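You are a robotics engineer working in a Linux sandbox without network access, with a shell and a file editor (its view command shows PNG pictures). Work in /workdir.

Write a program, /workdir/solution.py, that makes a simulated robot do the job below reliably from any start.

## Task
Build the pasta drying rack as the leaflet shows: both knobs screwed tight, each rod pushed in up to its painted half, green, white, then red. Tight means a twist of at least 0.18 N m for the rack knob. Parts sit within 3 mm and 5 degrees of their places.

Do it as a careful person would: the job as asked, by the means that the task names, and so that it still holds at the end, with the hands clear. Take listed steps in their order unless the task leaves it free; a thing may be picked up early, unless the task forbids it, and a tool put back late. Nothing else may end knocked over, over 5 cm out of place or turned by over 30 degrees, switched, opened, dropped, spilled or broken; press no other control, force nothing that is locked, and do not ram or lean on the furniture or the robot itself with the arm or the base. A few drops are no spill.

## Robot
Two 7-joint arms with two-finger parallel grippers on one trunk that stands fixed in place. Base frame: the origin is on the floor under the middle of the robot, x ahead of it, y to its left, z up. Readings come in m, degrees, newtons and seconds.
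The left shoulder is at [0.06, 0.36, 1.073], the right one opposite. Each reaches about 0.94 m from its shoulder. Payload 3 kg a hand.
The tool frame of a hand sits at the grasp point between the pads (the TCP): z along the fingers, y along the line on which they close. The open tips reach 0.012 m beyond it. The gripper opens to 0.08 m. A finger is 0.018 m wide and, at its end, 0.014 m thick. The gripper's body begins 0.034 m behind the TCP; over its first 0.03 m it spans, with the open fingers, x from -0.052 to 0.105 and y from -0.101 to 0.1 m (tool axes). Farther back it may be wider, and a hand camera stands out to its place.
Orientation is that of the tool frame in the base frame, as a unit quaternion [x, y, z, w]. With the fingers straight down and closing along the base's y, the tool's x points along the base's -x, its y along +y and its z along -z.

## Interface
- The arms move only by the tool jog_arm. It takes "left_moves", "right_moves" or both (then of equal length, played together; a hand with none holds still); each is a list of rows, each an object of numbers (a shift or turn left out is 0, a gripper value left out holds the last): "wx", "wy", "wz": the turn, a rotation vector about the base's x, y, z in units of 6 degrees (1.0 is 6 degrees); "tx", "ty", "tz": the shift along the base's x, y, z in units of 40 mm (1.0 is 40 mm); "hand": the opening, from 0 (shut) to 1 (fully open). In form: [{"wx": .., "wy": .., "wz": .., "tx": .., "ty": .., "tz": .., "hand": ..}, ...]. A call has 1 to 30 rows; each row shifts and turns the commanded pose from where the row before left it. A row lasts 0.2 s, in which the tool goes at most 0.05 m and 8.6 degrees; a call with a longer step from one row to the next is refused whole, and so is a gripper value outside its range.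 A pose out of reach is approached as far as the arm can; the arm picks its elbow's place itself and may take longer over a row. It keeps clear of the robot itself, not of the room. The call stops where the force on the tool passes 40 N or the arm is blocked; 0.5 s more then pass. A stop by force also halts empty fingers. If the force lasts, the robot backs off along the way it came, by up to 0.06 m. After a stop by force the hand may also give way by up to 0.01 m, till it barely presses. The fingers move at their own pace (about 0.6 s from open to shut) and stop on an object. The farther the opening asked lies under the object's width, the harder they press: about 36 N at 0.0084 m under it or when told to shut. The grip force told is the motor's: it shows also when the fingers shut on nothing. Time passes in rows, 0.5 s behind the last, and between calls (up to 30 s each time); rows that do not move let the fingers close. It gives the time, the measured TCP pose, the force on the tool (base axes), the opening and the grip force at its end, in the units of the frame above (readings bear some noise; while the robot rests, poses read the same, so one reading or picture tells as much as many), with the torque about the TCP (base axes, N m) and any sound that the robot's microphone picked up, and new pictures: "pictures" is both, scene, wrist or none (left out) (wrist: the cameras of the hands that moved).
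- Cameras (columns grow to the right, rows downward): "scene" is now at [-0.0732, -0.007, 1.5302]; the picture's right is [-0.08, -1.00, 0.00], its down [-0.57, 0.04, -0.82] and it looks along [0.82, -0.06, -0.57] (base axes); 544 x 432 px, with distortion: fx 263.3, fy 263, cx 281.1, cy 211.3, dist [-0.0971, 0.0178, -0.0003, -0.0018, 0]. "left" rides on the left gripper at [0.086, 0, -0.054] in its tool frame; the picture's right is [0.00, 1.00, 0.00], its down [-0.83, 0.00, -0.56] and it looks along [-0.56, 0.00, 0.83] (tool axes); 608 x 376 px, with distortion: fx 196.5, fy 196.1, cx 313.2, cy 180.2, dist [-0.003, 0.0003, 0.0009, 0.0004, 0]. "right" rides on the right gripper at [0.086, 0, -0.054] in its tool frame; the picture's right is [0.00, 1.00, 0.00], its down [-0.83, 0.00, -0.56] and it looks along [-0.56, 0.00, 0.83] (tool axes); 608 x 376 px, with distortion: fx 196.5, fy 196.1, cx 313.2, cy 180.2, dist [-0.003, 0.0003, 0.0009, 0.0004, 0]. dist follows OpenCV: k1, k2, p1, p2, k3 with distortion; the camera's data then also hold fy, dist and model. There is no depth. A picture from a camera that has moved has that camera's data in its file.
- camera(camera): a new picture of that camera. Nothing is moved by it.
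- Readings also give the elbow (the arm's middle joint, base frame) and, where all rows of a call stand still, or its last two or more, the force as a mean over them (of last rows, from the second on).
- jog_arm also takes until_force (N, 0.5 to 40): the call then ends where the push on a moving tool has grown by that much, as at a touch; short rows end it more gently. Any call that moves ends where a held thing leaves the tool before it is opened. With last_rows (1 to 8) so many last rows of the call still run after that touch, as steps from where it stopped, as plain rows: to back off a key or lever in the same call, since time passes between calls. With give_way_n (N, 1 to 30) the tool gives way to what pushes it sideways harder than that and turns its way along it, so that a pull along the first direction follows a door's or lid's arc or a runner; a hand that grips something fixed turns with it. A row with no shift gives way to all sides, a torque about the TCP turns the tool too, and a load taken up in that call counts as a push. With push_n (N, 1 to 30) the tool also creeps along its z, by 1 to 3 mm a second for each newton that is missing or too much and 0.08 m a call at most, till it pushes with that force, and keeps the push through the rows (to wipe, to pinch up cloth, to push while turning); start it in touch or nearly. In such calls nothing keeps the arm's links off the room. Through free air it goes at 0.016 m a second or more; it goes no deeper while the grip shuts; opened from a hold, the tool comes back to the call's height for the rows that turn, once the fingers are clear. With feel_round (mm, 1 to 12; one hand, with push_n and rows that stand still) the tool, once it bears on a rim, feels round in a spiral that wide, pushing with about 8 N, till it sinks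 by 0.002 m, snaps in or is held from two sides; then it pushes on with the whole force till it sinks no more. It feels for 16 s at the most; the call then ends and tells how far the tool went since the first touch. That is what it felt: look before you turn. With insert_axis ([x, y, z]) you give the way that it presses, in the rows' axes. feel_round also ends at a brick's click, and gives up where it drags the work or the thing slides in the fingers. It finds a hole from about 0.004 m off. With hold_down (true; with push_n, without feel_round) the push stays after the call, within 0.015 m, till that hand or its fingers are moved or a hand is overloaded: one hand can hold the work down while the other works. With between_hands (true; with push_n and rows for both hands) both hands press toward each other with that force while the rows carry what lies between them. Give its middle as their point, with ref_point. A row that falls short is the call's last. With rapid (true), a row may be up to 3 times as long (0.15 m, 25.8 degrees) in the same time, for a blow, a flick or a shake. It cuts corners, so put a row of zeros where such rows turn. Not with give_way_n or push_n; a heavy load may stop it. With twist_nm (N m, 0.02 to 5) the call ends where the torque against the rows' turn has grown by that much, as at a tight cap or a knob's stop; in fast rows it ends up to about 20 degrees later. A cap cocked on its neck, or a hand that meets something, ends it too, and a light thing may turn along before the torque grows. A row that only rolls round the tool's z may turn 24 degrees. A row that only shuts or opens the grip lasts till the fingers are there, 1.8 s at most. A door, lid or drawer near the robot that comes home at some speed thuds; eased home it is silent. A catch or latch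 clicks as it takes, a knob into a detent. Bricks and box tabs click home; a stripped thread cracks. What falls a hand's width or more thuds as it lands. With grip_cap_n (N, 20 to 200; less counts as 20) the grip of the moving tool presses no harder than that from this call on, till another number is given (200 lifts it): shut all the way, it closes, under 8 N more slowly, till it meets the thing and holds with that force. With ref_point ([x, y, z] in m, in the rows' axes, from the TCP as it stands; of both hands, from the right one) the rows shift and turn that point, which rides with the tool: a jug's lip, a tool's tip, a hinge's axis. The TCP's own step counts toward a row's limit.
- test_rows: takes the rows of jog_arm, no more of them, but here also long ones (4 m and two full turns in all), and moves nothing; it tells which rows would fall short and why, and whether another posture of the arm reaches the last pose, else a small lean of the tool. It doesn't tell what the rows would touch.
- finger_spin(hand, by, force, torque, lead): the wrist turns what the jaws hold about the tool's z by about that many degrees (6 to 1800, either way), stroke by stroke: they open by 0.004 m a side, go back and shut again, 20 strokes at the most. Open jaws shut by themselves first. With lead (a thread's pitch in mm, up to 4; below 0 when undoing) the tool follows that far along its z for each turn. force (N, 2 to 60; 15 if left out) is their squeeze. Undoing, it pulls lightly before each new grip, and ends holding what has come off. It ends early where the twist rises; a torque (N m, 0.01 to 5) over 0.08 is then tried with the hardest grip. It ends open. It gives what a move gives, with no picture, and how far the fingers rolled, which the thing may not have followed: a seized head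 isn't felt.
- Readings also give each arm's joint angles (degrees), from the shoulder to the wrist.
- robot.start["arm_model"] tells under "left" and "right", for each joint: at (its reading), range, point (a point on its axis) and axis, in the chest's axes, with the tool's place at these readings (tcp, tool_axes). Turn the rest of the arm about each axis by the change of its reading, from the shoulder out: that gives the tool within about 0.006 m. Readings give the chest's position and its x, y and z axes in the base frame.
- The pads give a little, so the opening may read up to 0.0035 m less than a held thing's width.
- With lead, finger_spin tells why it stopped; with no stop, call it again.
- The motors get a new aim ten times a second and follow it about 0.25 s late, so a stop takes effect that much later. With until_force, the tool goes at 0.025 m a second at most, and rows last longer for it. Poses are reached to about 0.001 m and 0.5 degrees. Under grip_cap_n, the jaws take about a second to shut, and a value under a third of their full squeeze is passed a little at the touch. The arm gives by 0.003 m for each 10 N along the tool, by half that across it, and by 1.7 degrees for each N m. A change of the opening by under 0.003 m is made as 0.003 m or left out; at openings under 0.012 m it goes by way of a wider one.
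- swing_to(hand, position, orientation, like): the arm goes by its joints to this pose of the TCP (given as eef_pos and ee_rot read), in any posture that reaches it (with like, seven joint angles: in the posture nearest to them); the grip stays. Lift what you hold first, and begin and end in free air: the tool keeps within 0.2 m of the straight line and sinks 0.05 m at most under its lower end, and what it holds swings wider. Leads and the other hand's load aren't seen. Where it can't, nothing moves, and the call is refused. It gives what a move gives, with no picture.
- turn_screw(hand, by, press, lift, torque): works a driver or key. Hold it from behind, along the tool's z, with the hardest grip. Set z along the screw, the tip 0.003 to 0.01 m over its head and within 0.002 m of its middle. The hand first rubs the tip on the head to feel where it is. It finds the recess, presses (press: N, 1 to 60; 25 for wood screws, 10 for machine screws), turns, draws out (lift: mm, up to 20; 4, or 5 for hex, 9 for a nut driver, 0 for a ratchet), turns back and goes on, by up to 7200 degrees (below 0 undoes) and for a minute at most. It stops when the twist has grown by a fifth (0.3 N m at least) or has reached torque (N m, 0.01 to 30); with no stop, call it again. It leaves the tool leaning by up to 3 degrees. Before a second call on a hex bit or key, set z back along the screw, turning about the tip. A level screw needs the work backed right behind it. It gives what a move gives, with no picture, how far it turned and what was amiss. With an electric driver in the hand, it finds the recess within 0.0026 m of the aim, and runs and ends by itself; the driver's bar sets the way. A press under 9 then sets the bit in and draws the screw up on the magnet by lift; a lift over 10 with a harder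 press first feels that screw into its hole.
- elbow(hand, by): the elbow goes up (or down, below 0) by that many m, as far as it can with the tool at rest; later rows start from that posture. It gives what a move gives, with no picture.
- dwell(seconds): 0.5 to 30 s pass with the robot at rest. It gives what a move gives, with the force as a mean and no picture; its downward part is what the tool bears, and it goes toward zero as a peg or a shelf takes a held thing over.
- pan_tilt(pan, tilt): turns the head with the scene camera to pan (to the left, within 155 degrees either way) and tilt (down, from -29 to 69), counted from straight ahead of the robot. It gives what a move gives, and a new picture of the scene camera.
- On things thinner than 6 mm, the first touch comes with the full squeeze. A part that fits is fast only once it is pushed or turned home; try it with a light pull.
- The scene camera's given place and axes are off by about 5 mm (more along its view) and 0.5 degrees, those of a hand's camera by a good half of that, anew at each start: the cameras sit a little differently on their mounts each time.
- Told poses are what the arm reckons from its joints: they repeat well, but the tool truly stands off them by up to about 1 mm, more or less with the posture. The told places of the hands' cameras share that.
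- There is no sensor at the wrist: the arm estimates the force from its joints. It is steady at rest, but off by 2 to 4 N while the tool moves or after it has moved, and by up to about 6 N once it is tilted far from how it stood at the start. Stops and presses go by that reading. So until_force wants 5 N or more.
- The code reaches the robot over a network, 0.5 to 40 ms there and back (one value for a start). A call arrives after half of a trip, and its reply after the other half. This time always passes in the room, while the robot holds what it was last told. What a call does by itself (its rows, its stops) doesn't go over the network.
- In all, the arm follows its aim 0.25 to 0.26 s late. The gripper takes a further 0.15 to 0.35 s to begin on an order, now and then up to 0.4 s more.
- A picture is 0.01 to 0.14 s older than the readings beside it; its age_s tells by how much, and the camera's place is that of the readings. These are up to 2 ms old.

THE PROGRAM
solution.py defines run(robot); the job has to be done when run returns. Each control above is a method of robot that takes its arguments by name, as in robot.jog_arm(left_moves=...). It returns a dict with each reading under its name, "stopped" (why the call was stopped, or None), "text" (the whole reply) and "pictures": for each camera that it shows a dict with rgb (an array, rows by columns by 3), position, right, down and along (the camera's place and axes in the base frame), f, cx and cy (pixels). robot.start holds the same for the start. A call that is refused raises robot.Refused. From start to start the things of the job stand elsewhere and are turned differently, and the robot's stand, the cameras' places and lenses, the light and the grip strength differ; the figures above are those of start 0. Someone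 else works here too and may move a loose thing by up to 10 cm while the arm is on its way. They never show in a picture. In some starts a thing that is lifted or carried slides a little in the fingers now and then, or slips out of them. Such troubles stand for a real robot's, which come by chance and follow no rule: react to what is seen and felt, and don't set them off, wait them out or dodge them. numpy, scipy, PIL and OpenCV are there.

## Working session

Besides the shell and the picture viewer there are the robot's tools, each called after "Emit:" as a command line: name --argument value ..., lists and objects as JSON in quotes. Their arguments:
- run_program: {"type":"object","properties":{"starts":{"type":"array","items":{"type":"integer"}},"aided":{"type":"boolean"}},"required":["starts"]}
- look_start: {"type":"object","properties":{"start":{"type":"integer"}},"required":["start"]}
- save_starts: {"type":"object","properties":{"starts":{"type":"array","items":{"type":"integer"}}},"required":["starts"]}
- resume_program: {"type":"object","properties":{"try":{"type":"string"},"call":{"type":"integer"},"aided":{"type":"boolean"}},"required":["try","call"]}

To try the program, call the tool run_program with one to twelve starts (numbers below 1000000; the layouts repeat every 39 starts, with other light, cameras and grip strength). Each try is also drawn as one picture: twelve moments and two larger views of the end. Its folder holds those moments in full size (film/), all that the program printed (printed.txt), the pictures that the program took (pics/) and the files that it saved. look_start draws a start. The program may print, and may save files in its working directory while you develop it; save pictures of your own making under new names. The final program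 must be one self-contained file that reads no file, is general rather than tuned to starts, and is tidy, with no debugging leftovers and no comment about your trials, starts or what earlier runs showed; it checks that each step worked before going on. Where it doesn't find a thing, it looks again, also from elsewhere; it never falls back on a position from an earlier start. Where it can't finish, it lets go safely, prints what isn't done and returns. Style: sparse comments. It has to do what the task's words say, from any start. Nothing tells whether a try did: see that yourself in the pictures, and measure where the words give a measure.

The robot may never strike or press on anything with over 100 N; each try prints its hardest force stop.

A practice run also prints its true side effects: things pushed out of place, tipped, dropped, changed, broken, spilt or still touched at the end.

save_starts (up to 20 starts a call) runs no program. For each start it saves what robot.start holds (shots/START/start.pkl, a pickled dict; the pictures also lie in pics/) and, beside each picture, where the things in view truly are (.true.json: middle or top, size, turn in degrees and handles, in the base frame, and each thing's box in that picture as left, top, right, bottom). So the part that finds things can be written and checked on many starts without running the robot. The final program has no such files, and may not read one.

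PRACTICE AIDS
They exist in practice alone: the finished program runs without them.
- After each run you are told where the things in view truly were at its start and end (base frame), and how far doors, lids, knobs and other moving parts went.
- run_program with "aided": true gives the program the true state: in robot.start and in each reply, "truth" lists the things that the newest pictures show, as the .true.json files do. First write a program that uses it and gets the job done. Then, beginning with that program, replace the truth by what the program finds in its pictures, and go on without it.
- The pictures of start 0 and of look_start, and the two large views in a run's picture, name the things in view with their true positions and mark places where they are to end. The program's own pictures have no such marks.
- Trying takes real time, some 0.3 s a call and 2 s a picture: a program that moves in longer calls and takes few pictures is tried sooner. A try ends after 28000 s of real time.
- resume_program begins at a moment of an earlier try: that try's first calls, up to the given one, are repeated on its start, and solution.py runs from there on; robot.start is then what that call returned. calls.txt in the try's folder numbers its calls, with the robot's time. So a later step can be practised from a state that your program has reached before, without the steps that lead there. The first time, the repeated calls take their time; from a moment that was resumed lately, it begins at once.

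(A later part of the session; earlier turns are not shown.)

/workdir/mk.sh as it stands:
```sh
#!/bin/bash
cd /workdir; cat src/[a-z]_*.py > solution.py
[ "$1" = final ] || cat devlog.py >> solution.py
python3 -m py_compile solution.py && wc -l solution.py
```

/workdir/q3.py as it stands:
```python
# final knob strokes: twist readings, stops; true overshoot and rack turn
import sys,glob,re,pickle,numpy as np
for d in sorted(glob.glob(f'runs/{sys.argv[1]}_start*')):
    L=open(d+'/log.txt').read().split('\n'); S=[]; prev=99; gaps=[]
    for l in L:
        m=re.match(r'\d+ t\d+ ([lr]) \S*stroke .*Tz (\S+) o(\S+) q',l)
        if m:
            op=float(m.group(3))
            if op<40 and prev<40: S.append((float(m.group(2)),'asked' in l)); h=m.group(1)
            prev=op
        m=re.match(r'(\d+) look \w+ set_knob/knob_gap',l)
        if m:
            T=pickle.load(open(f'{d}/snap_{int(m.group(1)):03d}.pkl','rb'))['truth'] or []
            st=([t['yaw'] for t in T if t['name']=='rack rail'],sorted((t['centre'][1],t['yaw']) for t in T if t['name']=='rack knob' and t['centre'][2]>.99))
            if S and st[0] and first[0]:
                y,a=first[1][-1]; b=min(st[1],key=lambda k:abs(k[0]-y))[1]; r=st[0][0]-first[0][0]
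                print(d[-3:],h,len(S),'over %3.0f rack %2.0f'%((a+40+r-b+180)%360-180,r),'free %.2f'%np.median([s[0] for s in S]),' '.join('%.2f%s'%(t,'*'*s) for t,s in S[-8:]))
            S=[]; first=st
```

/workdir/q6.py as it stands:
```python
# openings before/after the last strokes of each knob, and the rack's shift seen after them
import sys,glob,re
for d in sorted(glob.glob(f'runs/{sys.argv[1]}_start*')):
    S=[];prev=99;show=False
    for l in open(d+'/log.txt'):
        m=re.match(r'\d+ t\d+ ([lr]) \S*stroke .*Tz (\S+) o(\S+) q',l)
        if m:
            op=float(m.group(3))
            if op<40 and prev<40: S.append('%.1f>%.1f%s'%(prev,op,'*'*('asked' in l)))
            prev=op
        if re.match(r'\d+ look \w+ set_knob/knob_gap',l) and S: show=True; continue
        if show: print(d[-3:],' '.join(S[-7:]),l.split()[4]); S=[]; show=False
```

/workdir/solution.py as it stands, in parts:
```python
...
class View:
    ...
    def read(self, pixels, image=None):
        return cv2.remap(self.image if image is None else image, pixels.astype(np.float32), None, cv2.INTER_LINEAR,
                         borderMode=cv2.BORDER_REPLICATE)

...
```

Emit:
run_program --starts '[323,324,325,326,327,328,329,330,339,346,347,350]' --aided true

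```text
start 323: the program ran to its end; ended at 922 s after 549 calls; force stops 0; side effects: none; picture: runs/035_start323/film.png
truly, at the start (base frame, m): rack post middle [0.739, 0.298, 0.89], turned -90.0 degrees; rack post middle [0.811, 0.298, 0.89], turned -90.0 degrees; rack rail middle [0.682, 0.033, 0.797], turned -90.0 degrees; green drying rod middle [0.7, -0.208, 0.79], turned -88.0 degrees; green drying rod middle [0.704, -0.349, 0.79], turned -88.0 degrees; white drying rod middle [0.699, -0.172, 0.79], turned -88.0 degrees; white drying rod middle [0.702, -0.28, 0.79], turned -88.0 degrees; white drying rod middle [0.705, -0.388, 0.79], turned -88.0 degrees; red drying rod middle [0.701, -0.244, 0.79], turned -88.0 degrees; red drying rod middle [0.703, -0.316, 0.79], turned -88.0 degrees; rack knob middle [0.66, 0.378, 0.807], turned -90.0 degrees; rack knob middle [0.66, 0.298, 0.807], turned -90.0 degrees; rod board middle [0.702, -0.278, 0.774], turned -88.0 degrees; rail board middle [0.682, 0.033, 0.771], turned -90.0 degrees; post board middle [0.735, 0.353, 0.783], turned -90.0 degrees; pasta rack base middle [0.82, 0.033, 0.779], turned -90.0 degrees
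truly, at the end (base frame, m): rack post middle [0.816, -0.107, 0.882], turned -93.0 degrees; rack post middle [0.825, 0.173, 0.882], turned -93.0 degrees; rack rail middle [0.82, 0.033, 0.973], turned -92.0 degrees; green drying rod middle [0.823, 0.138, 0.973], turned -90.0 degrees; green drying rod middle [0.822, 0.102, 0.973], turned -92.0 degrees; white drying rod middle [0.82, 0.068, 0.973], turned -91.0 degrees; white drying rod middle [0.82, 0.033, 0.973], turned -91.0 degrees; white drying rod middle [0.819, -0.002, 0.973], turned -91.0 degrees; red drying rod middle [0.818, -0.037, 0.973], turned -92.0 degrees; red drying rod middle [0.817, -0.072, 0.973], turned -92.0 degrees; rack knob middle [0.816, -0.107, 1.001], turned -57.0 degrees; rack knob middle [0.825, 0.173, 1.001], turned -81.0 degrees; post board middle [0.735, 0.353, 0.783], turned -90.0 degrees
The rack is built.

start 324: the program ran to its end; ended at 905 s after 534 calls; force stops 0; side effects: none; picture: runs/035_start324/film.png
truly, at the start (base frame, m): rack post middle [0.739, 0.348, 0.89], turned -90.0 degrees; rack post middle [0.811, 0.348, 0.89], turned -90.0 degrees; rack rail middle [0.682, 0.083, 0.797], turned -90.0 degrees; green drying rod middle [0.719, -0.162, 0.79], turned -91.0 degrees; green drying rod middle [0.717, -0.304, 0.79], turned -91.0 degrees; white drying rod middle [0.72, -0.126, 0.79], turned -91.0 degrees; white drying rod middle [0.718, -0.234, 0.79], turned -91.0 degrees; white drying rod middle [0.716, -0.342, 0.79], turned -91.0 degrees; red drying rod middle [0.719, -0.198, 0.79], turned -91.0 degrees; red drying rod middle [0.717, -0.27, 0.79], turned -91.0 degrees; rack knob middle [0.66, 0.428, 0.807], turned -90.0 degrees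; rack knob middle [0.66, 0.348, 0.807], turned -90.0 degrees; rod board middle [0.718, -0.233, 0.774], turned -91.0 degrees; rail board middle [0.682, 0.083, 0.771], turned -90.0 degrees; pasta rack base middle [0.82, 0.083, 0.779], turned -90.0 degrees; post board middle [0.735, 0.403, 0.783], turned -90.0 degrees
truly, at the end (base frame, m): rack post middle [0.819, -0.056, 0.881], turned -92.0 degrees; rack post middle [0.822, 0.224, 0.881], turned -92.0 degrees; rack rail middle [0.82, 0.085, 0.973], turned -91.0 degrees; green drying rod middle [0.821, 0.189, 0.973], turned -87.0 degrees; green drying rod middle [0.82, 0.154, 0.973], turned -90.0 degrees; white drying rod middle [0.82, 0.119, 0.973], turned -90.0 degrees; white drying rod middle [0.82, 0.085, 0.973], turned -90.0 degrees; white drying rod middle [0.819, 0.05, 0.973], turned -90.0 degrees; red drying rod middle [0.819, 0.015, 0.973], turned -90.0 degrees; red drying rod middle [0.819, -0.021, 0.973], turned -90.0 degrees; rack knob middle [0.819, -0.056, 1.001], turned -65.0 degrees; rack knob middle [0.822, 0.224, 1.001], turned -88.0 degrees; post board middle [0.735, 0.403, 0.783], turned -90.0 degrees
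The rack is built.

start 325: the program ran to its end; ended at 915 s after 540 calls; force stops 0; side effects: none; picture: runs/035_start325/film.png
truly, at the start (base frame, m): rack post middle [0.724, 0.445, 0.89], turned -88.0 degrees; rack post middle [0.796, 0.446, 0.89], turned -88.0 degrees; rack rail middle [0.682, 0.183, 0.797], turned -90.0 degrees; green drying rod middle [0.735, -0.066, 0.79], turned -90.0 degrees; green drying rod middle [0.735, -0.208, 0.79], turned -90.0 degrees; white drying rod middle [0.735, -0.03, 0.79], turned -90.0 degrees; white drying rod middle [0.735, -0.138, 0.79], turned -90.0 degrees; white drying rod middle [0.735, -0.246, 0.79], turned -90.0 degrees; red drying rod middle [0.735, -0.102, 0.79], turned -90.0 degrees; red drying rod middle [0.735, -0.174, 0.79], turned -90.0 degrees; rack knob middle [0.643, 0.522, 0.807], turned -88.0 degrees; rack knob middle [0.645, 0.442, 0.807], turned -88.0 degrees; rail board middle [0.682, 0.183, 0.771], turned -90.0 degrees; rod board middle [0.735, -0.137, 0.774], turned -90.0 degrees
truly, at the end (base frame, m): rack post middle [0.821, 0.046, 0.881], turned -90.0 degrees; rack post middle [0.819, 0.326, 0.881], turned -91.0 degrees; rack rail middle [0.82, 0.186, 0.973], turned -90.0 degrees; green drying rod middle [0.818, 0.291, 0.973], turned -89.0 degrees; green drying rod middle [0.819, 0.256, 0.973], turned -90.0 degrees; white drying rod middle [0.819, 0.221, 0.973], turned -86.0 degrees; white drying rod middle [0.819, 0.186, 0.973], turned -87.0 degrees; white drying rod middle [0.82, 0.151, 0.973], turned -88.0 degrees; red drying rod middle [0.82, 0.116, 0.973], turned -89.0 degrees; red drying rod middle [0.82, 0.081, 0.973], turned -89.0 degrees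; rack knob middle [0.821, 0.046, 1.001], turned -67.0 degrees; rack knob middle [0.819, 0.326, 1.001], turned -81.0 degrees; post board middle [0.718, 0.499, 0.783], turned -88.0 degrees
The rack is built.

start 326: the program ran to its end; ended at 899 s after 537 calls; force stops 0; side effects: none; picture: runs/035_start326/film.png
truly, at the start (base frame, m): rack post middle [0.739, 0.348, 0.89], turned -90.0 degrees; rack post middle [0.811, 0.348, 0.89], turned -90.0 degrees; rack rail middle [0.682, 0.083, 0.797], turned -90.0 degrees; green drying rod middle [0.739, -0.162, 0.79], turned -90.0 degrees; green drying rod middle [0.74, -0.303, 0.79], turned -90.0 degrees; white drying rod middle [0.739, -0.126, 0.79], turned -90.0 degrees; white drying rod middle [0.74, -0.234, 0.79], turned -90.0 degrees; white drying rod middle [0.74, -0.342, 0.79], turned -90.0 degrees; red drying rod middle [0.74, -0.198, 0.79], turned -90.0 degrees; red drying rod middle [0.74, -0.27, 0.79], turned -90.0 degrees; rack knob middle [0.66, 0.428, 0.807], turned -90.0 degrees; rack knob middle [0.66, 0.348, 0.807], turned -90.0 degrees; rail board middle [0.682, 0.083, 0.771], turned -90.0 degrees; pasta rack base middle [0.82, 0.083, 0.779], turned -90.0 degrees; post board middle [0.735, 0.403, 0.783], turned -90.0 degrees
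truly, at the end (base frame, m): rack post middle [0.819, -0.057, 0.881], turned -92.0 degrees; rack post middle [0.821, 0.223, 0.881], turned -92.0 degrees; rack rail middle [0.819, 0.083, 0.973], turned -90.0 degrees; green drying rod middle [0.819, 0.188, 0.973], turned -89.0 degrees; green drying rod middle [0.819, 0.153, 0.973], turned -90.0 degrees; white drying rod middle [0.819, 0.119, 0.973], turned -90.0 degrees; white drying rod middle [0.819, 0.084, 0.973], turned -90.0 degrees; white drying rod middle [0.819, 0.049, 0.973], turned -90.0 degrees; red drying rod middle [0.819, 0.014, 0.973], turned -90.0 degrees; red drying rod middle [0.819, -0.021, 0.973], turned -90.0 degrees; rack knob middle [0.819, -0.057, 1.001], turned -64.0 degrees; rack knob middle [0.821, 0.223, 1.001], turned -88.0 degrees; post board middle [0.735, 0.403, 0.783], turned -90.0 degrees
The rack is built.

start 327: the program ran to its end; ended at 962 s after 559 calls; force stops 0; side effects: none; picture: runs/035_start327/film.png
truly, at the start (base frame, m): rack post middle [0.739, 0.398, 0.89], turned -90.0 degrees; rack post middle [0.811, 0.398, 0.89], turned -90.0 degrees; rack rail middle [0.682, 0.133, 0.797], turned -90.0 degrees; green drying rod middle [0.735, -0.116, 0.79], turned -90.0 degrees; green drying rod middle [0.735, -0.258, 0.79], turned -90.0 degrees; white drying rod middle [0.735, -0.08, 0.79], turned -90.0 degrees; white drying rod middle [0.735, -0.188, 0.79], turned -90.0 degrees; white drying rod middle [0.735, -0.296, 0.79], turned -90.0 degrees; red drying rod middle [0.735, -0.152, 0.79], turned -90.0 degrees; red drying rod middle [0.735, -0.224, 0.79], turned -90.0 degrees; rack knob middle [0.66, 0.478, 0.807], turned -90.0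 degrees; rack knob middle [0.66, 0.398, 0.807], turned -90.0 degrees; rod board middle [0.735, -0.187, 0.774], turned -90.0 degrees; rail board middle [0.682, 0.133, 0.771], turned -90.0 degrees; pasta rack base middle [0.82, 0.133, 0.779], turned -90.0 degrees; post board middle [0.735, 0.453, 0.783], turned -90.0 degrees
truly, at the end (base frame, m): rack post middle [0.819, -0.006, 0.881], turned -92.0 degrees; rack post middle [0.821, 0.274, 0.881], turned -92.0 degrees; rack rail middle [0.82, 0.135, 0.973], turned -90.0 degrees; green drying rod middle [0.82, 0.24, 0.973], turned -90.0 degrees; green drying rod middle [0.82, 0.204, 0.973], turned -90.0 degrees; white drying rod middle [0.82, 0.17, 0.973], turned -90.0 degrees; white drying rod middle [0.82, 0.134, 0.973], turned -89.0 degrees; white drying rod middle [0.82, 0.099, 0.973], turned -90.0 degrees; red drying rod middle [0.819, 0.064, 0.973], turned -90.0 degrees; red drying rod middle [0.819, 0.03, 0.973], turned -89.0 degrees; rack knob middle [0.819, -0.006, 1.001], turned -74.0 degrees; rack knob middle [0.821, 0.274, 1.001], turned -85.0 degrees; post board middle [0.735, 0.453, 0.783], turned -90.0 degrees
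The rack is built.

start 328: the program ran to its end; ended at 992 s after 596 calls; force stops 0; side effects: none; picture: runs/035_start328/film.png
truly, at the start (base frame, m): rack post middle [0.789, 0.448, 0.89], turned -90.0 degrees; rack post middle [0.861, 0.448, 0.89], turned -90.0 degrees; rack rail middle [0.732, 0.183, 0.797], turned -90.0 degrees; green drying rod middle [0.767, -0.061, 0.79], turned -92.0 degrees; green drying rod middle [0.762, -0.202, 0.79], turned -92.0 degrees; white drying rod middle [0.768, -0.025, 0.79], turned -92.0 degrees; white drying rod middle [0.764, -0.133, 0.79], turned -92.0 degrees; white drying rod middle [0.761, -0.241, 0.79], turned -92.0 degrees; red drying rod middle [0.765, -0.097, 0.79], turned -92.0 degrees; red drying rod middle [0.763, -0.169, 0.79], turned -92.0 degrees; rack knob middle [0.71, 0.528, 0.807], turned -90.0 degrees; rack knob middle [0.71, 0.448, 0.807], turned -90.0 degrees; rail board middle [0.732, 0.183, 0.771], turned -90.0 degrees; rod board middle [0.764, -0.131, 0.774], turned -92.0 degrees; pasta rack base middle [0.87, 0.183, 0.779], turned -90.0 degrees; post board middle [0.785, 0.503, 0.783], turned -90.0 degrees
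truly, at the end (base frame, m): rack post middle [0.849, 0.044, 0.881], turned -92.0 degrees; rack post middle [0.851, 0.324, 0.881], turned -92.0 degrees; rack rail middle [0.85, 0.185, 0.973], turned -90.0 degrees; green drying rod middle [0.85, 0.289, 0.973], turned -90.0 degrees; green drying rod middle [0.85, 0.255, 0.973], turned -91.0 degrees; white drying rod middle [0.85, 0.219, 0.973], turned -90.0 degrees; white drying rod middle [0.85, 0.185, 0.973], turned -89.0 degrees; white drying rod middle [0.85, 0.149, 0.973], turned -87.0 degrees; red drying rod middle [0.85, 0.115, 0.973], turned -90.0 degrees; red drying rod middle [0.849, 0.079, 0.973], turned -89.0 degrees; rack knob middle [0.849, 0.044, 1.001], turned -74.0 degrees; rack knob middle [0.851, 0.324, 1.001], turned -71.0 degrees; post board middle [0.785, 0.503, 0.783], turned -90.0 degrees
The rack is built.

start 329: the program ran to its end; ended at 906 s after 559 calls; force stops 0; side effects: none; picture: runs/035_start329/film.png
truly, at the start (base frame, m): rack post middle [0.739, 0.348, 0.89], turned -90.0 degrees; rack post middle [0.811, 0.348, 0.89], turned -90.0 degrees; rack rail middle [0.682, 0.083, 0.797], turned -90.0 degrees; green drying rod middle [0.747, -0.16, 0.79], turned -89.0 degrees; green drying rod middle [0.751, -0.301, 0.79], turned -89.0 degrees; white drying rod middle [0.746, -0.124, 0.79], turned -89.0 degrees; white drying rod middle [0.749, -0.232, 0.79], turned -89.0 degrees; white drying rod middle [0.752, -0.34, 0.79], turned -89.0 degrees; red drying rod middle [0.748, -0.196, 0.79], turned -89.0 degrees; red drying rod middle [0.75, -0.268, 0.79], turned -89.0 degrees; rack knob middle [0.66, 0.428, 0.807], turned -90.0 degrees; rack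 knob middle [0.66, 0.348, 0.807], turned -90.0 degrees; rail board middle [0.682, 0.083, 0.771], turned -90.0 degrees; rod board middle [0.749, -0.231, 0.774], turned -89.0 degrees; post board middle [0.735, 0.403, 0.783], turned -90.0 degrees; pasta rack base middle [0.82, 0.083, 0.779], turned -90.0 degrees
truly, at the end (base frame, m): rack post middle [0.819, -0.057, 0.881], turned -91.0 degrees; rack post middle [0.821, 0.223, 0.881], turned -92.0 degrees; rack rail middle [0.819, 0.084, 0.973], turned -90.0 degrees; green drying rod middle [0.82, 0.189, 0.973], turned -87.0 degrees; green drying rod middle [0.819, 0.153, 0.973], turned -89.0 degrees; white drying rod middle [0.819, 0.118, 0.973], turned -90.0 degrees; white drying rod middle [0.819, 0.084, 0.973], turned -90.0 degrees; white drying rod middle [0.819, 0.048, 0.973], turned -90.0 degrees; red drying rod middle [0.818, 0.014, 0.973], turned -90.0 degrees; red drying rod middle [0.818, -0.022, 0.973], turned -90.0 degrees; rack knob middle [0.819, -0.057, 1.001], turned -62.0 degrees; rack knob middle [0.821, 0.223, 1.001], turned -73.0 degrees; post board middle [0.735, 0.403, 0.783], turned -90.0 degrees
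The rack is built.

start 330: the program ran to its end; ended at 927 s after 537 calls; force stops 0; side effects: none; picture: runs/035_start330/film.png
truly, at the start (base frame, m): rack post middle [0.739, 0.348, 0.89], turned -90.0 degrees; rack post middle [0.811, 0.348, 0.89], turned -90.0 degrees; rack rail middle [0.682, 0.083, 0.797], turned -90.0 degrees; green drying rod middle [0.735, -0.166, 0.79], turned -90.0 degrees; green drying rod middle [0.735, -0.308, 0.79], turned -90.0 degrees; white drying rod middle [0.735, -0.13, 0.79], turned -90.0 degrees; white drying rod middle [0.735, -0.238, 0.79], turned -90.0 degrees; white drying rod middle [0.735, -0.346, 0.79], turned -90.0 degrees; red drying rod middle [0.735, -0.202, 0.79], turned -90.0 degrees; red drying rod middle [0.735, -0.274, 0.79], turned -90.0 degrees; rack knob middle [0.66, 0.428, 0.807], turned -90.0 degrees; rack knob middle [0.66, 0.348, 0.807], turned -90.0 degrees; rod board middle [0.735, -0.237, 0.774], turned -90.0 degrees; rail board middle [0.682, 0.083, 0.771], turned -90.0 degrees
truly, at the end (base frame, m): rack post middle [0.815, -0.054, 0.881], turned -93.0 degrees; rack post middle [0.823, 0.226, 0.881], turned -93.0 degrees; rack rail middle [0.819, 0.087, 0.973], turned -92.0 degrees; green drying rod middle [0.821, 0.191, 0.973], turned -90.0 degrees; green drying rod middle [0.82, 0.156, 0.973], turned -92.0 degrees; white drying rod middle [0.82, 0.122, 0.973], turned -91.0 degrees; white drying rod middle [0.818, 0.087, 0.973], turned -92.0 degrees; white drying rod middle [0.818, 0.052, 0.973], turned -92.0 degrees; red drying rod middle [0.817, 0.016, 0.973], turned -92.0 degrees; red drying rod middle [0.816, -0.019, 0.973], turned -91.0 degrees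; rack knob middle [0.815, -0.054, 1.001], turned -70.0 degrees; rack knob middle [0.823, 0.226, 1.001], turned -77.0 degrees; post board middle [0.735, 0.403, 0.783], turned -90.0 degrees
The rack is built.

start 339: the program ran to its end; ended at 1012 s after 627 calls; force stops 0; side effects: none; picture: runs/035_start339/film.png
truly, at the start (base frame, m): rack post middle [0.789, 0.398, 0.89], turned -90.0 degrees; rack post middle [0.861, 0.398, 0.89], turned -90.0 degrees; rack rail middle [0.732, 0.133, 0.797], turned -90.0 degrees; green drying rod middle [0.785, -0.116, 0.79], turned -90.0 degrees; green drying rod middle [0.785, -0.258, 0.79], turned -90.0 degrees; white drying rod middle [0.785, -0.08, 0.79], turned -90.0 degrees; white drying rod middle [0.785, -0.188, 0.79], turned -90.0 degrees; white drying rod middle [0.785, -0.296, 0.79], turned -90.0 degrees; red drying rod middle [0.785, -0.152, 0.79], turned -90.0 degrees; red drying rod middle [0.785, -0.224, 0.79], turned -90.0 degrees; rack knob middle [0.71, 0.478, 0.807], turned -90.0 degrees; rack knob middle [0.71, 0.398, 0.807], turned -90.0 degrees; rail board middle [0.732, 0.133, 0.771], turned -90.0 degrees; rod board middle [0.785, -0.187, 0.774], turned -90.0 degrees
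truly, at the end (base frame, m): rack post middle [0.844, -0.003, 0.881], turned -92.0 degrees; rack post middle [0.847, 0.277, 0.881], turned -92.0 degrees; rack rail middle [0.845, 0.138, 0.973], turned -90.0 degrees; green drying rod middle [0.845, 0.243, 0.973], turned -90.0 degrees; green drying rod middle [0.845, 0.208, 0.973], turned -89.0 degrees; white drying rod middle [0.845, 0.172, 0.973], turned -88.0 degrees; white drying rod middle [0.845, 0.137, 0.973], turned -90.0 degrees; white drying rod middle [0.845, 0.102, 0.973], turned -89.0 degrees; red drying rod middle [0.844, 0.067, 0.973], turned -90.0 degrees; red drying rod middle [0.844, 0.032, 0.973], turned -91.0 degrees; rack knob middle [0.844, -0.003, 1.001], turned -61.0 degrees; rack knob middle [0.847, 0.277, 1.001], turned -70.0 degrees; post board middle [0.785, 0.453, 0.783], turned -90.0 degrees
The rack is built.

start 346: the program ran to its end; ended at 1011 s after 607 calls; force stops 0; side effects: none; picture: runs/035_start346/film.png
truly, at the start (base frame, m): rack post middle [0.789, 0.398, 0.89], turned -90.0 degrees; rack post middle [0.861, 0.398, 0.89], turned -90.0 degrees; rack rail middle [0.732, 0.133, 0.797], turned -90.0 degrees; green drying rod middle [0.758, -0.114, 0.79], turned -90.0 degrees; green drying rod middle [0.757, -0.255, 0.79], turned -90.0 degrees; white drying rod middle [0.758, -0.078, 0.79], turned -90.0 degrees; white drying rod middle [0.758, -0.186, 0.79], turned -90.0 degrees; white drying rod middle [0.757, -0.294, 0.79], turned -90.0 degrees; red drying rod middle [0.758, -0.15, 0.79], turned -90.0 degrees; red drying rod middle [0.757, -0.222, 0.79], turned -90.0 degrees; rack knob middle [0.71, 0.478, 0.807], turned -90.0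 degrees; rack knob middle [0.71, 0.398, 0.807], turned -90.0 degrees; rod board middle [0.758, -0.184, 0.774], turned -90.0 degrees; rail board middle [0.732, 0.133, 0.771], turned -90.0 degrees
truly, at the end (base frame, m): rack post middle [0.847, -0.006, 0.881], turned -91.0 degrees; rack post middle [0.846, 0.274, 0.881], turned -91.0 degrees; rack rail middle [0.846, 0.135, 0.973], turned -90.0 degrees; green drying rod middle [0.845, 0.24, 0.973], turned -89.0 degrees; green drying rod middle [0.845, 0.205, 0.973], turned -89.0 degrees; white drying rod middle [0.846, 0.17, 0.973], turned -87.0 degrees; white drying rod middle [0.846, 0.135, 0.973], turned -88.0 degrees; white drying rod middle [0.846, 0.1, 0.973], turned -88.0 degrees; red drying rod middle [0.846, 0.065, 0.973], turned -89.0 degrees; red drying rod middle [0.846, 0.03, 0.973], turned -90.0 degrees; rack knob middle [0.847, -0.006, 1.001], turned -59.0 degrees; rack knob middle [0.846, 0.274, 1.001], turned -67.0 degrees; post board middle [0.785, 0.453, 0.783], turned -90.0 degrees
The rack is built.

start 347: the program ran to its end; ended at 962 s after 574 calls; force stops 0; side effects: none; picture: runs/035_start347/film.png
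truly, at the start (base frame, m): rack post middle [0.798, 0.295, 0.89], turned -90.0 degrees; rack post middle [0.87, 0.294, 0.89], turned -90.0 degrees; rack rail middle [0.732, 0.033, 0.797], turned -90.0 degrees; green drying rod middle [0.785, -0.216, 0.79], turned -90.0 degrees; green drying rod middle [0.785, -0.358, 0.79], turned -90.0 degrees; white drying rod middle [0.785, -0.18, 0.79], turned -90.0 degrees; white drying rod middle [0.785, -0.288, 0.79], turned -90.0 degrees; white drying rod middle [0.785, -0.396, 0.79], turned -90.0 degrees; red drying rod middle [0.785, -0.252, 0.79], turned -90.0 degrees; red drying rod middle [0.785, -0.324, 0.79], turned -90.0 degrees; rack knob middle [0.72, 0.375, 0.807], turned -90.0 degrees; rack knob middle [0.719, 0.295, 0.807], turned -90.0 degrees; rail board middle [0.732, 0.033, 0.771], turned -90.0 degrees
truly, at the end (base frame, m): rack post middle [0.83, -0.107, 0.881], turned -92.0 degrees; rack post middle [0.831, 0.173, 0.881], turned -92.0 degrees; rack rail middle [0.83, 0.033, 0.973], turned -90.0 degrees; green drying rod middle [0.83, 0.137, 0.973], turned -89.0 degrees; green drying rod middle [0.83, 0.103, 0.973], turned -91.0 degrees; white drying rod middle [0.83, 0.067, 0.973], turned -89.0 degrees; white drying rod middle [0.83, 0.033, 0.973], turned -90.0 degrees; white drying rod middle [0.83, -0.002, 0.973], turned -90.0 degrees; red drying rod middle [0.829, -0.037, 0.973], turned -90.0 degrees; red drying rod middle [0.829, -0.073, 0.973], turned -89.0 degrees; rack knob middle [0.83, -0.107, 1.001], turned -56.0 degrees; rack knob middle [0.831, 0.173, 1.001], turned -88.0 degrees
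The rack is built.

start 350: the program ran to its end; ended at 973 s after 595 calls; force stops 0; side effects: none; picture: runs/035_start350/film.png
truly, at the start (base frame, m): rack post middle [0.789, 0.398, 0.89], turned -90.0 degrees; rack post middle [0.861, 0.398, 0.89], turned -90.0 degrees; rack rail middle [0.732, 0.133, 0.797], turned -90.0 degrees; green drying rod middle [0.785, -0.116, 0.79], turned -90.0 degrees; green drying rod middle [0.785, -0.258, 0.79], turned -90.0 degrees; white drying rod middle [0.785, -0.08, 0.79], turned -90.0 degrees; white drying rod middle [0.785, -0.188, 0.79], turned -90.0 degrees; white drying rod middle [0.785, -0.296, 0.79], turned -90.0 degrees; red drying rod middle [0.785, -0.152, 0.79], turned -90.0 degrees; red drying rod middle [0.785, -0.224, 0.79], turned -90.0 degrees; rack knob middle [0.71, 0.478, 0.807], turned -90.0 degrees; rack knob middle [0.71, 0.398, 0.807], turned -90.0 degrees; rail board middle [0.732, 0.133, 0.771], turned -90.0 degrees; post board middle [0.785, 0.453, 0.783], turned -90.0 degrees; rod board middle [0.785, -0.187, 0.774], turned -90.0 degrees
truly, at the end (base frame, m): rack post middle [0.847, -0.007, 0.881], turned -90.0 degrees; rack post middle [0.845, 0.273, 0.881], turned -91.0 degrees; rack rail middle [0.845, 0.133, 0.973], turned -90.0 degrees; green drying rod middle [0.844, 0.238, 0.973], turned -90.0 degrees; green drying rod middle [0.844, 0.203, 0.973], turned -90.0 degrees; white drying rod middle [0.845, 0.168, 0.973], turned -87.0 degrees; white drying rod middle [0.845, 0.133, 0.973], turned -89.0 degrees; white drying rod middle [0.845, 0.098, 0.973], turned -88.0 degrees; red drying rod middle [0.846, 0.063, 0.973], turned -90.0 degrees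; red drying rod middle [0.846, 0.028, 0.973], turned -90.0 degrees; rack knob middle [0.847, -0.007, 1.001], turned -62.0 degrees; rack knob middle [0.845, 0.273, 1.001], turned -66.0 degrees; post board middle [0.785, 0.453, 0.783], turned -90.0 degrees
The rack is built.
```

```bash
cd /workdir && export OMP_NUM_THREADS=1 && cp -r src old/src_v8b && python3 q3.py 035 | cut -c1-120; python3 q6.py 035 | awk '{print $1,$NF}' | tr '\n' ' '; cat q4.py
```

```text
323 r 21 over  13 rack -1 free 0.11 0.16 0.04 0.31 0.30 0.49 0.14 0.34 0.38*
323 l 20 over  12 rack -1 free -0.05 0.03 -0.20 0.31 0.19 0.06 0.16 0.15 0.05
324 r 21 over  11 rack  0 free 0.04 -0.06 -0.09 -0.12 0.14 0.07 0.04* 0.04 0.17
324 l 15 over  11 rack  0 free 0.10 0.12 0.02 0.26 0.36 0.29 0.35 0.48 0.55
325 l 24 over   9 rack -1 free 0.16 0.15 -0.04 0.38 0.05 0.24 0.57 0.20 0.39
325 l 15 over   9 rack  1 free 0.13 0.02 0.13 0.19 0.18 0.40 0.00 0.22 0.20
326 r 22 over  10 rack  0 free -0.06 -0.18 -0.04 0.03 0.09 -0.10 -0.05 -0.07 0.01
326 l 15 over   8 rack  0 free 0.12 0.09 0.05 0.15 0.31 0.44 0.15 0.39 0.26
327 l 30 over  10 rack  0 free 0.20 0.04 0.03 0.62 0.37 0.59 0.54 0.25* 0.64
327 l 15 over  10 rack  0 free 0.05 0.02 0.05 0.18 0.30 0.21 0.05 0.30 0.32
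328 l 32 over  14 rack -1 free -0.07 -0.24 -0.07 0.14 0.29 0.08 0.30 0.37 -0.06
328 l 20 over  15 rack  0 free -0.01 -0.13 -0.14 0.25 0.46 0.17 0.24 -0.05 0.14
329 r 22 over   8 rack -1 free 0.29 0.29 0.14 0.26 0.56 0.40 0.47 0.37 0.42
329 l 15 over  10 rack  1 free 0.11 -0.03 -0.05 0.36 0.43 0.14 0.30 0.26 0.30
330 r 22 over  16 rack -1 free 0.15 0.27* -0.04 0.33 0.18 0.03* 0.39 0.28 0.37
330 l 15 over  13 rack -1 free 0.07 -0.08 0.08 0.12 0.31 0.11 0.48 0.31 -0.32*
339 l 37 over  10 rack -1 free -0.01 -0.10 -0.11 0.19 0.37 -0.01* 0.21* 0.00 0.25
339 l 20 over  13 rack  0 free 0.02 0.03 0.04 0.35 0.50 0.02 -0.17* 0.43 -0.08*
346 l 37 over   9 rack -1 free 0.05 0.05 -0.01 0.15 0.26 0.18 0.13 0.18 0.31
346 l 20 over   9 rack  0 free -0.03 -0.17 -0.27 -0.03 0.20 -0.09 0.21 0.09 -0.11
347 r 22 over  14 rack -1 free -0.04 -0.08 0.04 -0.04 -0.06 0.35* 0.15 0.29 0.27
347 l 22 over  23 rack  0 free 0.03 -0.07 -0.07 -0.33* 0.46 0.21 0.13 0.44 -0.31*
350 l 33 over  11 rack -1 free 0.04 0.18 0.18 0.31 0.23 0.22 0.30 0.22 0.46
350 l 20 over   8 rack  0 free 0.08 -0.08 0.09 0.19 0.29 0.13 0.09 0.40 -0.11
323 d4.2 323 d5.3 324 d2.2 324 d1.4 325 d5.8 325 d6.3 326 d0.5 326 d1.1 327 d2.3 327 d1.1 328 d2.7 328 d0.9 329 d2.5 329 d0.4 330 d4.1 330 d4.3 339 d5.4 339 d1.0 346 d2.9 346 d0.7 347 d3.2 347 d1.3 350 d2.1 350 d0.3 # overshoot from the angle before engagement, against grip force
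import sys,glob,re,pickle,numpy as np
R=[]
for d in sorted(sum((glob.glob(f'runs/{r}_start*') for r in sys.argv[1:]),[])):
    eng=None; n=0
    for l in open(d+'/log.txt'):
        m=re.match(r'\d+ t\d+ ([lr]) \S*stroke .*q \[(.*)\]',l)
        if m: n+=1; h=m.group(1)
        m=re.match(r'(\d+) look (\w+) (set_knob/knob_gap|line_up/gauge)',l)
        if not m: continue
        p=pickle.load(open(f'{d}/snap_{int(m.group(1)):03d}.pkl','rb')); T=p['truth'] or []
        rail=[t['yaw'] for t in T if t['name']=='rack rail']; K=[t for t in T if t['name']=='rack knob']
        if 'gauge' in m.group(3):
            k=[t for t in K if t['centre'][2]>1.015]
            if k and rail: eng=(k[0]['yaw']-rail[0],k[0]['centre'][1],p['state']['left_finger_force']); n=0; mid=None
        elif eng and rail:
            k=min(K,key=lambda t:abs(t['centre'][1]-eng[1])+abs(t['centre'][2]-1)); a=k['yaw']-rail[0]
            if n==0: mid=(eng[0]-a)%360
            else: R.append((eng[2],(eng[0]-a+180)%360-180,mid,h,n//3,d[5:8]+d[-3:])); eng=None
for r in sorted(R): print('F%.0f over %.0f first %s %s%d %s'%r,end=' | ')
```

```bash
cd /workdir && ./mk.sh final && cat src/b_shapes.py src/x_run.py && awk 'length>120' solution.py | wc -l && grep -n "open(\|pickle\|truth\|import " solution.py; python3 -m pyflakes solution.py 2>&1 | head; grep -n "#" solution.py
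```

```text
1559 solution.py

# ---------------------------------------------------------------- shapes of the kit

class Solid:
    """A convex piece. Each edge is: its ends, its two faces' normals, the way outward."""

    def __init__(self, colour, points, holes=()):
        points = np.array(points, float)
        hull = ConvexHull(points)
        self.colour = colour
        self.planes = np.unique(hull.equations.round(6), axis=0)
        self.centre = (points.min(0) + points.max(0)) / 2
        self.radius = norm(points - self.centre).max()
        edges = []
        for i, k in itertools.product(range(len(hull.simplices)), range(3)):
            j = hull.neighbors[i, k]
            a, b = hull.equations[[i, j], :3]
            if j > i and a @ b < 0.999:
                edges.append([*points[np.delete(hull.simplices[i], k)], a, b, a + b])
        self.first_hole = len(edges)
        for rim, normal in holes:
            for a, b in zip(rim, np.roll(rim, 1, 0)):
                edges.append([a, b, normal, normal, unit((a + b) / 2 - rim.mean(0))])
        self.edges = np.array(edges)
        self.outline = np.vstack([np.linspace(a, b, int(norm(b - a) / 0.012) + 2) for a, b in self.edges[:, :2]])


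def ring(centre, axis, radius, corners=24):
    angle = (np.arange(corners) + 0.5) * 2 * np.pi / corners
    u, v = np.roll(axis, 1), np.roll(axis, 2)
    return np.array(centre) + radius / np.cos(np.pi / corners) ** (1 if corners == 4 else 0.5) * (
        np.outer(np.cos(angle), u) + np.outer(np.sin(angle), v))


def block(colour, half_x, half_y, low, high, at=(0, 0), holes=()):
    return Solid(colour, list(itertools.product(
        (at[0] - half_x, at[0] + half_x), (at[1] - half_y, at[1] + half_y), (low, high))), holes)


def turned(colour, axis, profile, holes=()):
    return Solid(colour, np.vstack([ring(axis * t, axis, r) for t, r in profile]), holes)


SOCKET_Y, SOCKET_FLOOR, BASE_TOP, COLLAR_TOP = 0.14, 0.007, 0.0214, 0.0377
TENON, POST_TOP, STUD_TOP = 0.031, 0.191, 0.229
RAIL_HALF, HOLE_PITCH = np.array([0.013, 0.1587, 0.015]), 0.035
RAIL_HEIGHT, RAIL_TOP = (SOCKET_FLOOR + POST_TOP + k * RAIL_HALF[2] for k in (1, 2))
ROD_HALF, PAINT_END = 0.118, -0.013
BOARD_TOP, HOLDER_TOP, PEDESTAL_TOP, RAIL_REST, ROD_REST = 0.0132, 0.047, 0.034, 0.037, 0.0295
HOLDERS = [(0.004, -0.055), (0.076, -0.055)]
PEDESTALS = [(-0.075, 0.025), (-0.075, -0.055)]
CRADLES = [0.036 * k for k in range(3, -4, -1)]

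BASE = [block(WOOD, 0.0692, 0.1694, 0.0007, BASE_TOP)] + [
    block(WOOD, 0.0195, 0.0195, BASE_TOP, COLLAR_TOP, (0, y), [(ring((0, y, COLLAR_TOP), Z, 0.008, 4), Z)])
    for y in (-SOCKET_Y, SOCKET_Y)]
POST = [block(WOOD, 0.0115, 0.0115, TENON, POST_TOP), block(WOOD, 0.0075, 0.0075, 0, TENON),
        turned(OTHER, Z, [(POST_TOP, 0.004), (STUD_TOP, 0.004)])]
RAIL = [block(WOOD, RAIL_HALF[0], RAIL_HALF[1], -RAIL_HALF[2], RAIL_HALF[2], holes=(
    [(ring((s * 0.0118, k * HOLE_PITCH, 0), X, 0.006, 16), s * X) for k in range(-3, 4) for s in (-1, 1)]
    + [(ring((0, y, s * 0.013), Z, 0.0042, 12), s * Z) for y in (-SOCKET_Y, SOCKET_Y) for s in (-1, 1)]))]
KNOB = [turned(WOOD, Z, [(0.0006, 0.0159), (0.0204, 0.0159), (0.024, 0.01395), (0.0262, 0.01115)],
               [(ring((0, 0, 0.0006), Z, 0.0042, 12), -Z)])]
ROD = {colour: [turned(colour, X, [(-ROD_HALF, 0.0052), (-0.115, 0.0075), (PAINT_END, 0.0075)]),
                turned(WOOD, X, [(PAINT_END, 0.006), (0.114, 0.006), (ROD_HALF, 0.004)])]
       for colour in (GREEN, WHITE, RED, OTHER)}
POST_BOARD = ([block(DARK, 0.1095, 0.0995, 0.0005, BOARD_TOP)]
              + [block(DARK, 0.0145, 0.0145, BOARD_TOP, HOLDER_TOP, at) for at in HOLDERS]
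              + [block(DARK, 0.022, 0.022, BOARD_TOP, PEDESTAL_TOP, at) for at in PEDESTALS])
RAIL_BOARD = ([block(DARK, 0.0345, 0.1695, 0.0005, BOARD_TOP)]
              + [block(OTHER, 0.025, 0.004, BOARD_TOP, 0.0215, (0, y)) for y in (-0.086, 0.086)])
ROD_BOARD = ([block(DARK, 0.1445, 0.1205, 0.0005, BOARD_TOP)]
             + [block(OTHER, 0.005, 0.12, BOARD_TOP, 0.0265, (x, 0)) for x in (-0.098, 0.098)])


@functools.cache
def gripper(opening):
    solids = [block(OTHER, 0.034, 0.102, -0.16, -0.033), block(OTHER, 0.035, 0.03, -0.085, -0.034, (0.07, 0)),
              turned(OTHER, Z, [(-0.26, 0.052), (-0.055, 0.052)])]
    for side in (-1, 1):
        solids.append(block(BLACK, 0.0086, 0.0048, -0.0068, 0.0094, (0.0003, side * (opening / 2 + 0.0047))))
        for outline in ([(0.0096, 0.009), (0.0155, 0.009), (0.0096, -0.007), (0.018, -0.007)],
                        [(0.0096, -0.007), (0.019, -0.007), (0.032, -0.024), (0.033, -0.036), (0.008, -0.036)]):
            solids.append(Solid(OTHER, [(x, side * (opening / 2 + y), z) for y, z in outline for x in (-0.009, 0.009)]))
    return solids


def turns(axis, step):
    return [turn(axis, angle) for angle in range(0, 360, step)]


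# For a stray part: the points to take it by, how it may lie, the turns that leave it alike, and how to set it down.
Kind = collections.namedtuple('Kind', 'grips lies twins rests')
UPRIGHT, ON_SIDE = np.eye(4), turn(Y, 90)
POST_KIND = Kind([z * Z for z in (0.14, 0.09, 0.208, 0.178, 0.045, 0.014)],
                 [move(-0.1, 0, 0.0115) @ ON_SIDE, UPRIGHT], turns(Z, 90), [ON_SIDE, UPRIGHT])
RAIL_KIND = Kind([y * Y for y in (0.0175, -0.0525, 0.0875)], [move(0, 0, 0.015), move(0, 0, 0.013) @ ON_SIDE],
                 [a @ b for a in turns(Z, 180) for b in turns(Y, 180)], [UPRIGHT, ON_SIDE, turn(Y, 25), turn(Y, -25)])
KNOB_KIND = Kind([0.014 * Z], [UPRIGHT, move(-0.013, 0, 0.016) @ ON_SIDE, move(0, 0, 0.0265) @ turn(Y, 180)],
                 turns(Z, 15), [turn(Y, tip) for tip in (0, 90, 110, 180)])
ROD_KIND = Kind([x * X for x in (-0.03, 0.015, -0.06, 0.05, -0.085, 0.08, -0.107, 0.107)], [move(0, 0, 0.007)],
                turns(X, 15), [UPRIGHT])


class Thing:
    def __init__(self, solids, pose):
        self.solids, self.pose = solids, pose
        self.points = np.vstack([solid.outline for solid in solids])
        self.box = np.array(list(itertools.product(*zip(self.points.min(0), self.points.max(0)))))

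    def outline(self, pose=None):
        return apply(self.pose if pose is None else pose, self.points)

    def distance(self, pose):
        """How far its farthest corner is from where it would be in another pose."""
        return norm(self.outline(pose) - self.outline()).max()

    def contains(self, points):
        local = apply(inverse(self.pose), points)
        local = local[((local > self.box[0]) & (local < self.box[-1])).all(1)]
        return len(local) > 0 and any(
            (local @ s.planes[:, :3].T < -s.planes[:, 3]).all(1).any() for s in self.solids)

    def meets(self, *others):
        mine = self.outline()
        low, high = mine.min(0), mine.max(0)
        for other in others:
            box = apply(other.pose, other.box)
            if (box.min(0) < high).all() and (box.max(0) > low).all():
                if other.contains(mine) or self.contains(other.outline()):
                    return True
        return False

    def width(self, hold):
        """How wide it is between the pads, with the tool at this pose in its own frame."""
        solid = min(self.solids, key=lambda solid: (solid.planes @ hold[:, 3]).max())
        return np.ptp(solid.edges[:, :2] @ hold[:3, 1])


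class Part(Thing):
    """A piece of the kit. It has a slot on the board that leads its tray, and a seat on the base."""

    def __init__(self, solids, kind, tray, slot, base, seat=None):
        self.kind, self.tray, self.slot, self.base, self.seat = kind, tray, slot, base, seat
        super().__init__(solids, self.home)
        tray.append(self)

    @property
    def home(self):
        return self.tray[0].pose @ self.slot

    @property
    def goal(self):
        return self.base.pose @ self.seat

    def spine(self):
        """Points along its length."""
        middle, size = self.box.mean(0), np.ptp(self.box, axis=0)
        half = np.eye(3)[size.argmax()] * size / 2
        return apply(self.pose, np.linspace(middle - half, middle + half, 21))

    def look_alikes(self):
        """Its other ways of lying at the same place."""
        centre, points = self.solids[0].centre, self.outline()[:, :2]
        ahead = np.degrees(np.arctan2(*np.linalg.eigh(np.cov(points.T))[1][::-1, 1]))
        return [move(apply(self.pose, centre)) @ turn(Z, ahead + yaw) @ move(-apply(lying, centre)) @ lying
                for lying in self.kind.lies for yaw in range(0, 360, 30)]


def first_hit(things, eye, rays):
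    """For each ray from the eye: the index of the thing it meets first, and that spot's colour."""
    depth = np.full(len(rays), np.inf)
    owner, colour = np.full(len(rays), -1), np.full(len(rays), OTHER)
    rays = unit(rays)
    for index, thing in enumerate(things):
        start, ways = apply(inverse(thing.pose), eye), rays @ thing.pose[:3, :3]
        for solid in thing.solids:
            near = np.flatnonzero(norm(np.cross(ways, solid.centre - start)) < solid.radius)
            slope = ways[near] @ solid.planes[:, :3].T
            at = -(solid.planes[:, :3] @ start + solid.planes[:, 3]) / (slope + 1e-12)
            enter = np.where(slope < 0, at, 0).max(1, initial=0)
            hit = (enter > 0) & (enter < np.where(slope >= 0, at, 9).min(1, initial=9)) & (enter < depth[near])
            depth[near[hit]], owner[near[hit]], colour[near[hit]] = enter[hit], index, solid.colour
    return owner, colour



def run(robot):
    Job(robot).build()
0
2:import collections
3:import contextlib
4:import functools
5:import itertools
7:import cv2
8:import numpy as np
9:from scipy.spatial import ConvexHull
10:from scipy.spatial.transform import Rotation
python3.13: No module named pyflakes
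17:# ---------------------------------------------------------------- poses (4 x 4)
82:# ---------------------------------------------------------------- shapes of the kit
172:# For a stray part: the points to take it by, how it may lie, the turns that leave it alike, and how to set it down.
267:# ---------------------------------------------------------------- vision
269:# Typical log(R/B), log(R/G) and log(G) of each colour against the table top, and their spreads.
530:# ---------------------------------------------------------------- arms
725:# ---------------------------------------------------------------- the job
752:        # A group is a thing on the table, followed by the parts that it carries.
784:    # ---- finding things
901:    # ---- handling parts
988:    # ---- stray parts
1120:        # A shallow or slanting grip comes last, and only has to hold as far as a free spot.
1225:    # ---- base, posts and rail
1294:    # ---- knobs
1376:        # The twist reading is too rough to stop at the twist asked, so the knob is turned on until the pads slip,
1377:        # which takes more. Short, lighter strokes at several angles to its lobes neither roll nor drag the rack.
1386:    # ---- rods
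1513:    # ---- the whole
```

```bash
cd /workdir && python3 - <<'E'
import ast,collections
t=ast.parse(open('solution.py').read())
load=collections.Counter(); store=set()
for n in ast.walk(t):
    if isinstance(n,ast.Name): (load.update([n.id]) if isinstance(n.ctx,ast.Load) else store.add(n.id))
    elif isinstance(n,ast.Attribute): (load.update([n.attr]) if isinstance(n.ctx,ast.Load) else store.add(n.attr))
    elif isinstance(n,(ast.FunctionDef,ast.ClassDef)): store.add(n.name)
    elif isinstance(n,ast.arg): store.add(n.arg)
print(sorted(s for s in store if not load[s]))
E
grep -n -B3 -A3 "^FULL_SQUEEZE" solution.py; sed -n 76,84p solution.py; tail -8 solution.py; md5sum solution.py
```

```text
['_', 'run', 'total']
529-
530-# ---------------------------------------------------------------- arms
531-
532:FULL_SQUEEZE, LIGHT_SQUEEZE = 200, 34
533-
534-
535-class Failed(Exception):


def unit(v):
    return v / (norm(v)[..., None] + 1e-12)


# ---------------------------------------------------------------- shapes of the kit

class Solid:
                if arm.held:
                    self.lay_down(arm)
                arm.park()
        print('Not done: ' + ', '.join(dict.fromkeys(left_undone)) if left_undone else 'The rack is built.')


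def run(robot):
    Job(robot).build()
85b0e2081e3b0e6a802f3bb1d96c160f  solution.py
```

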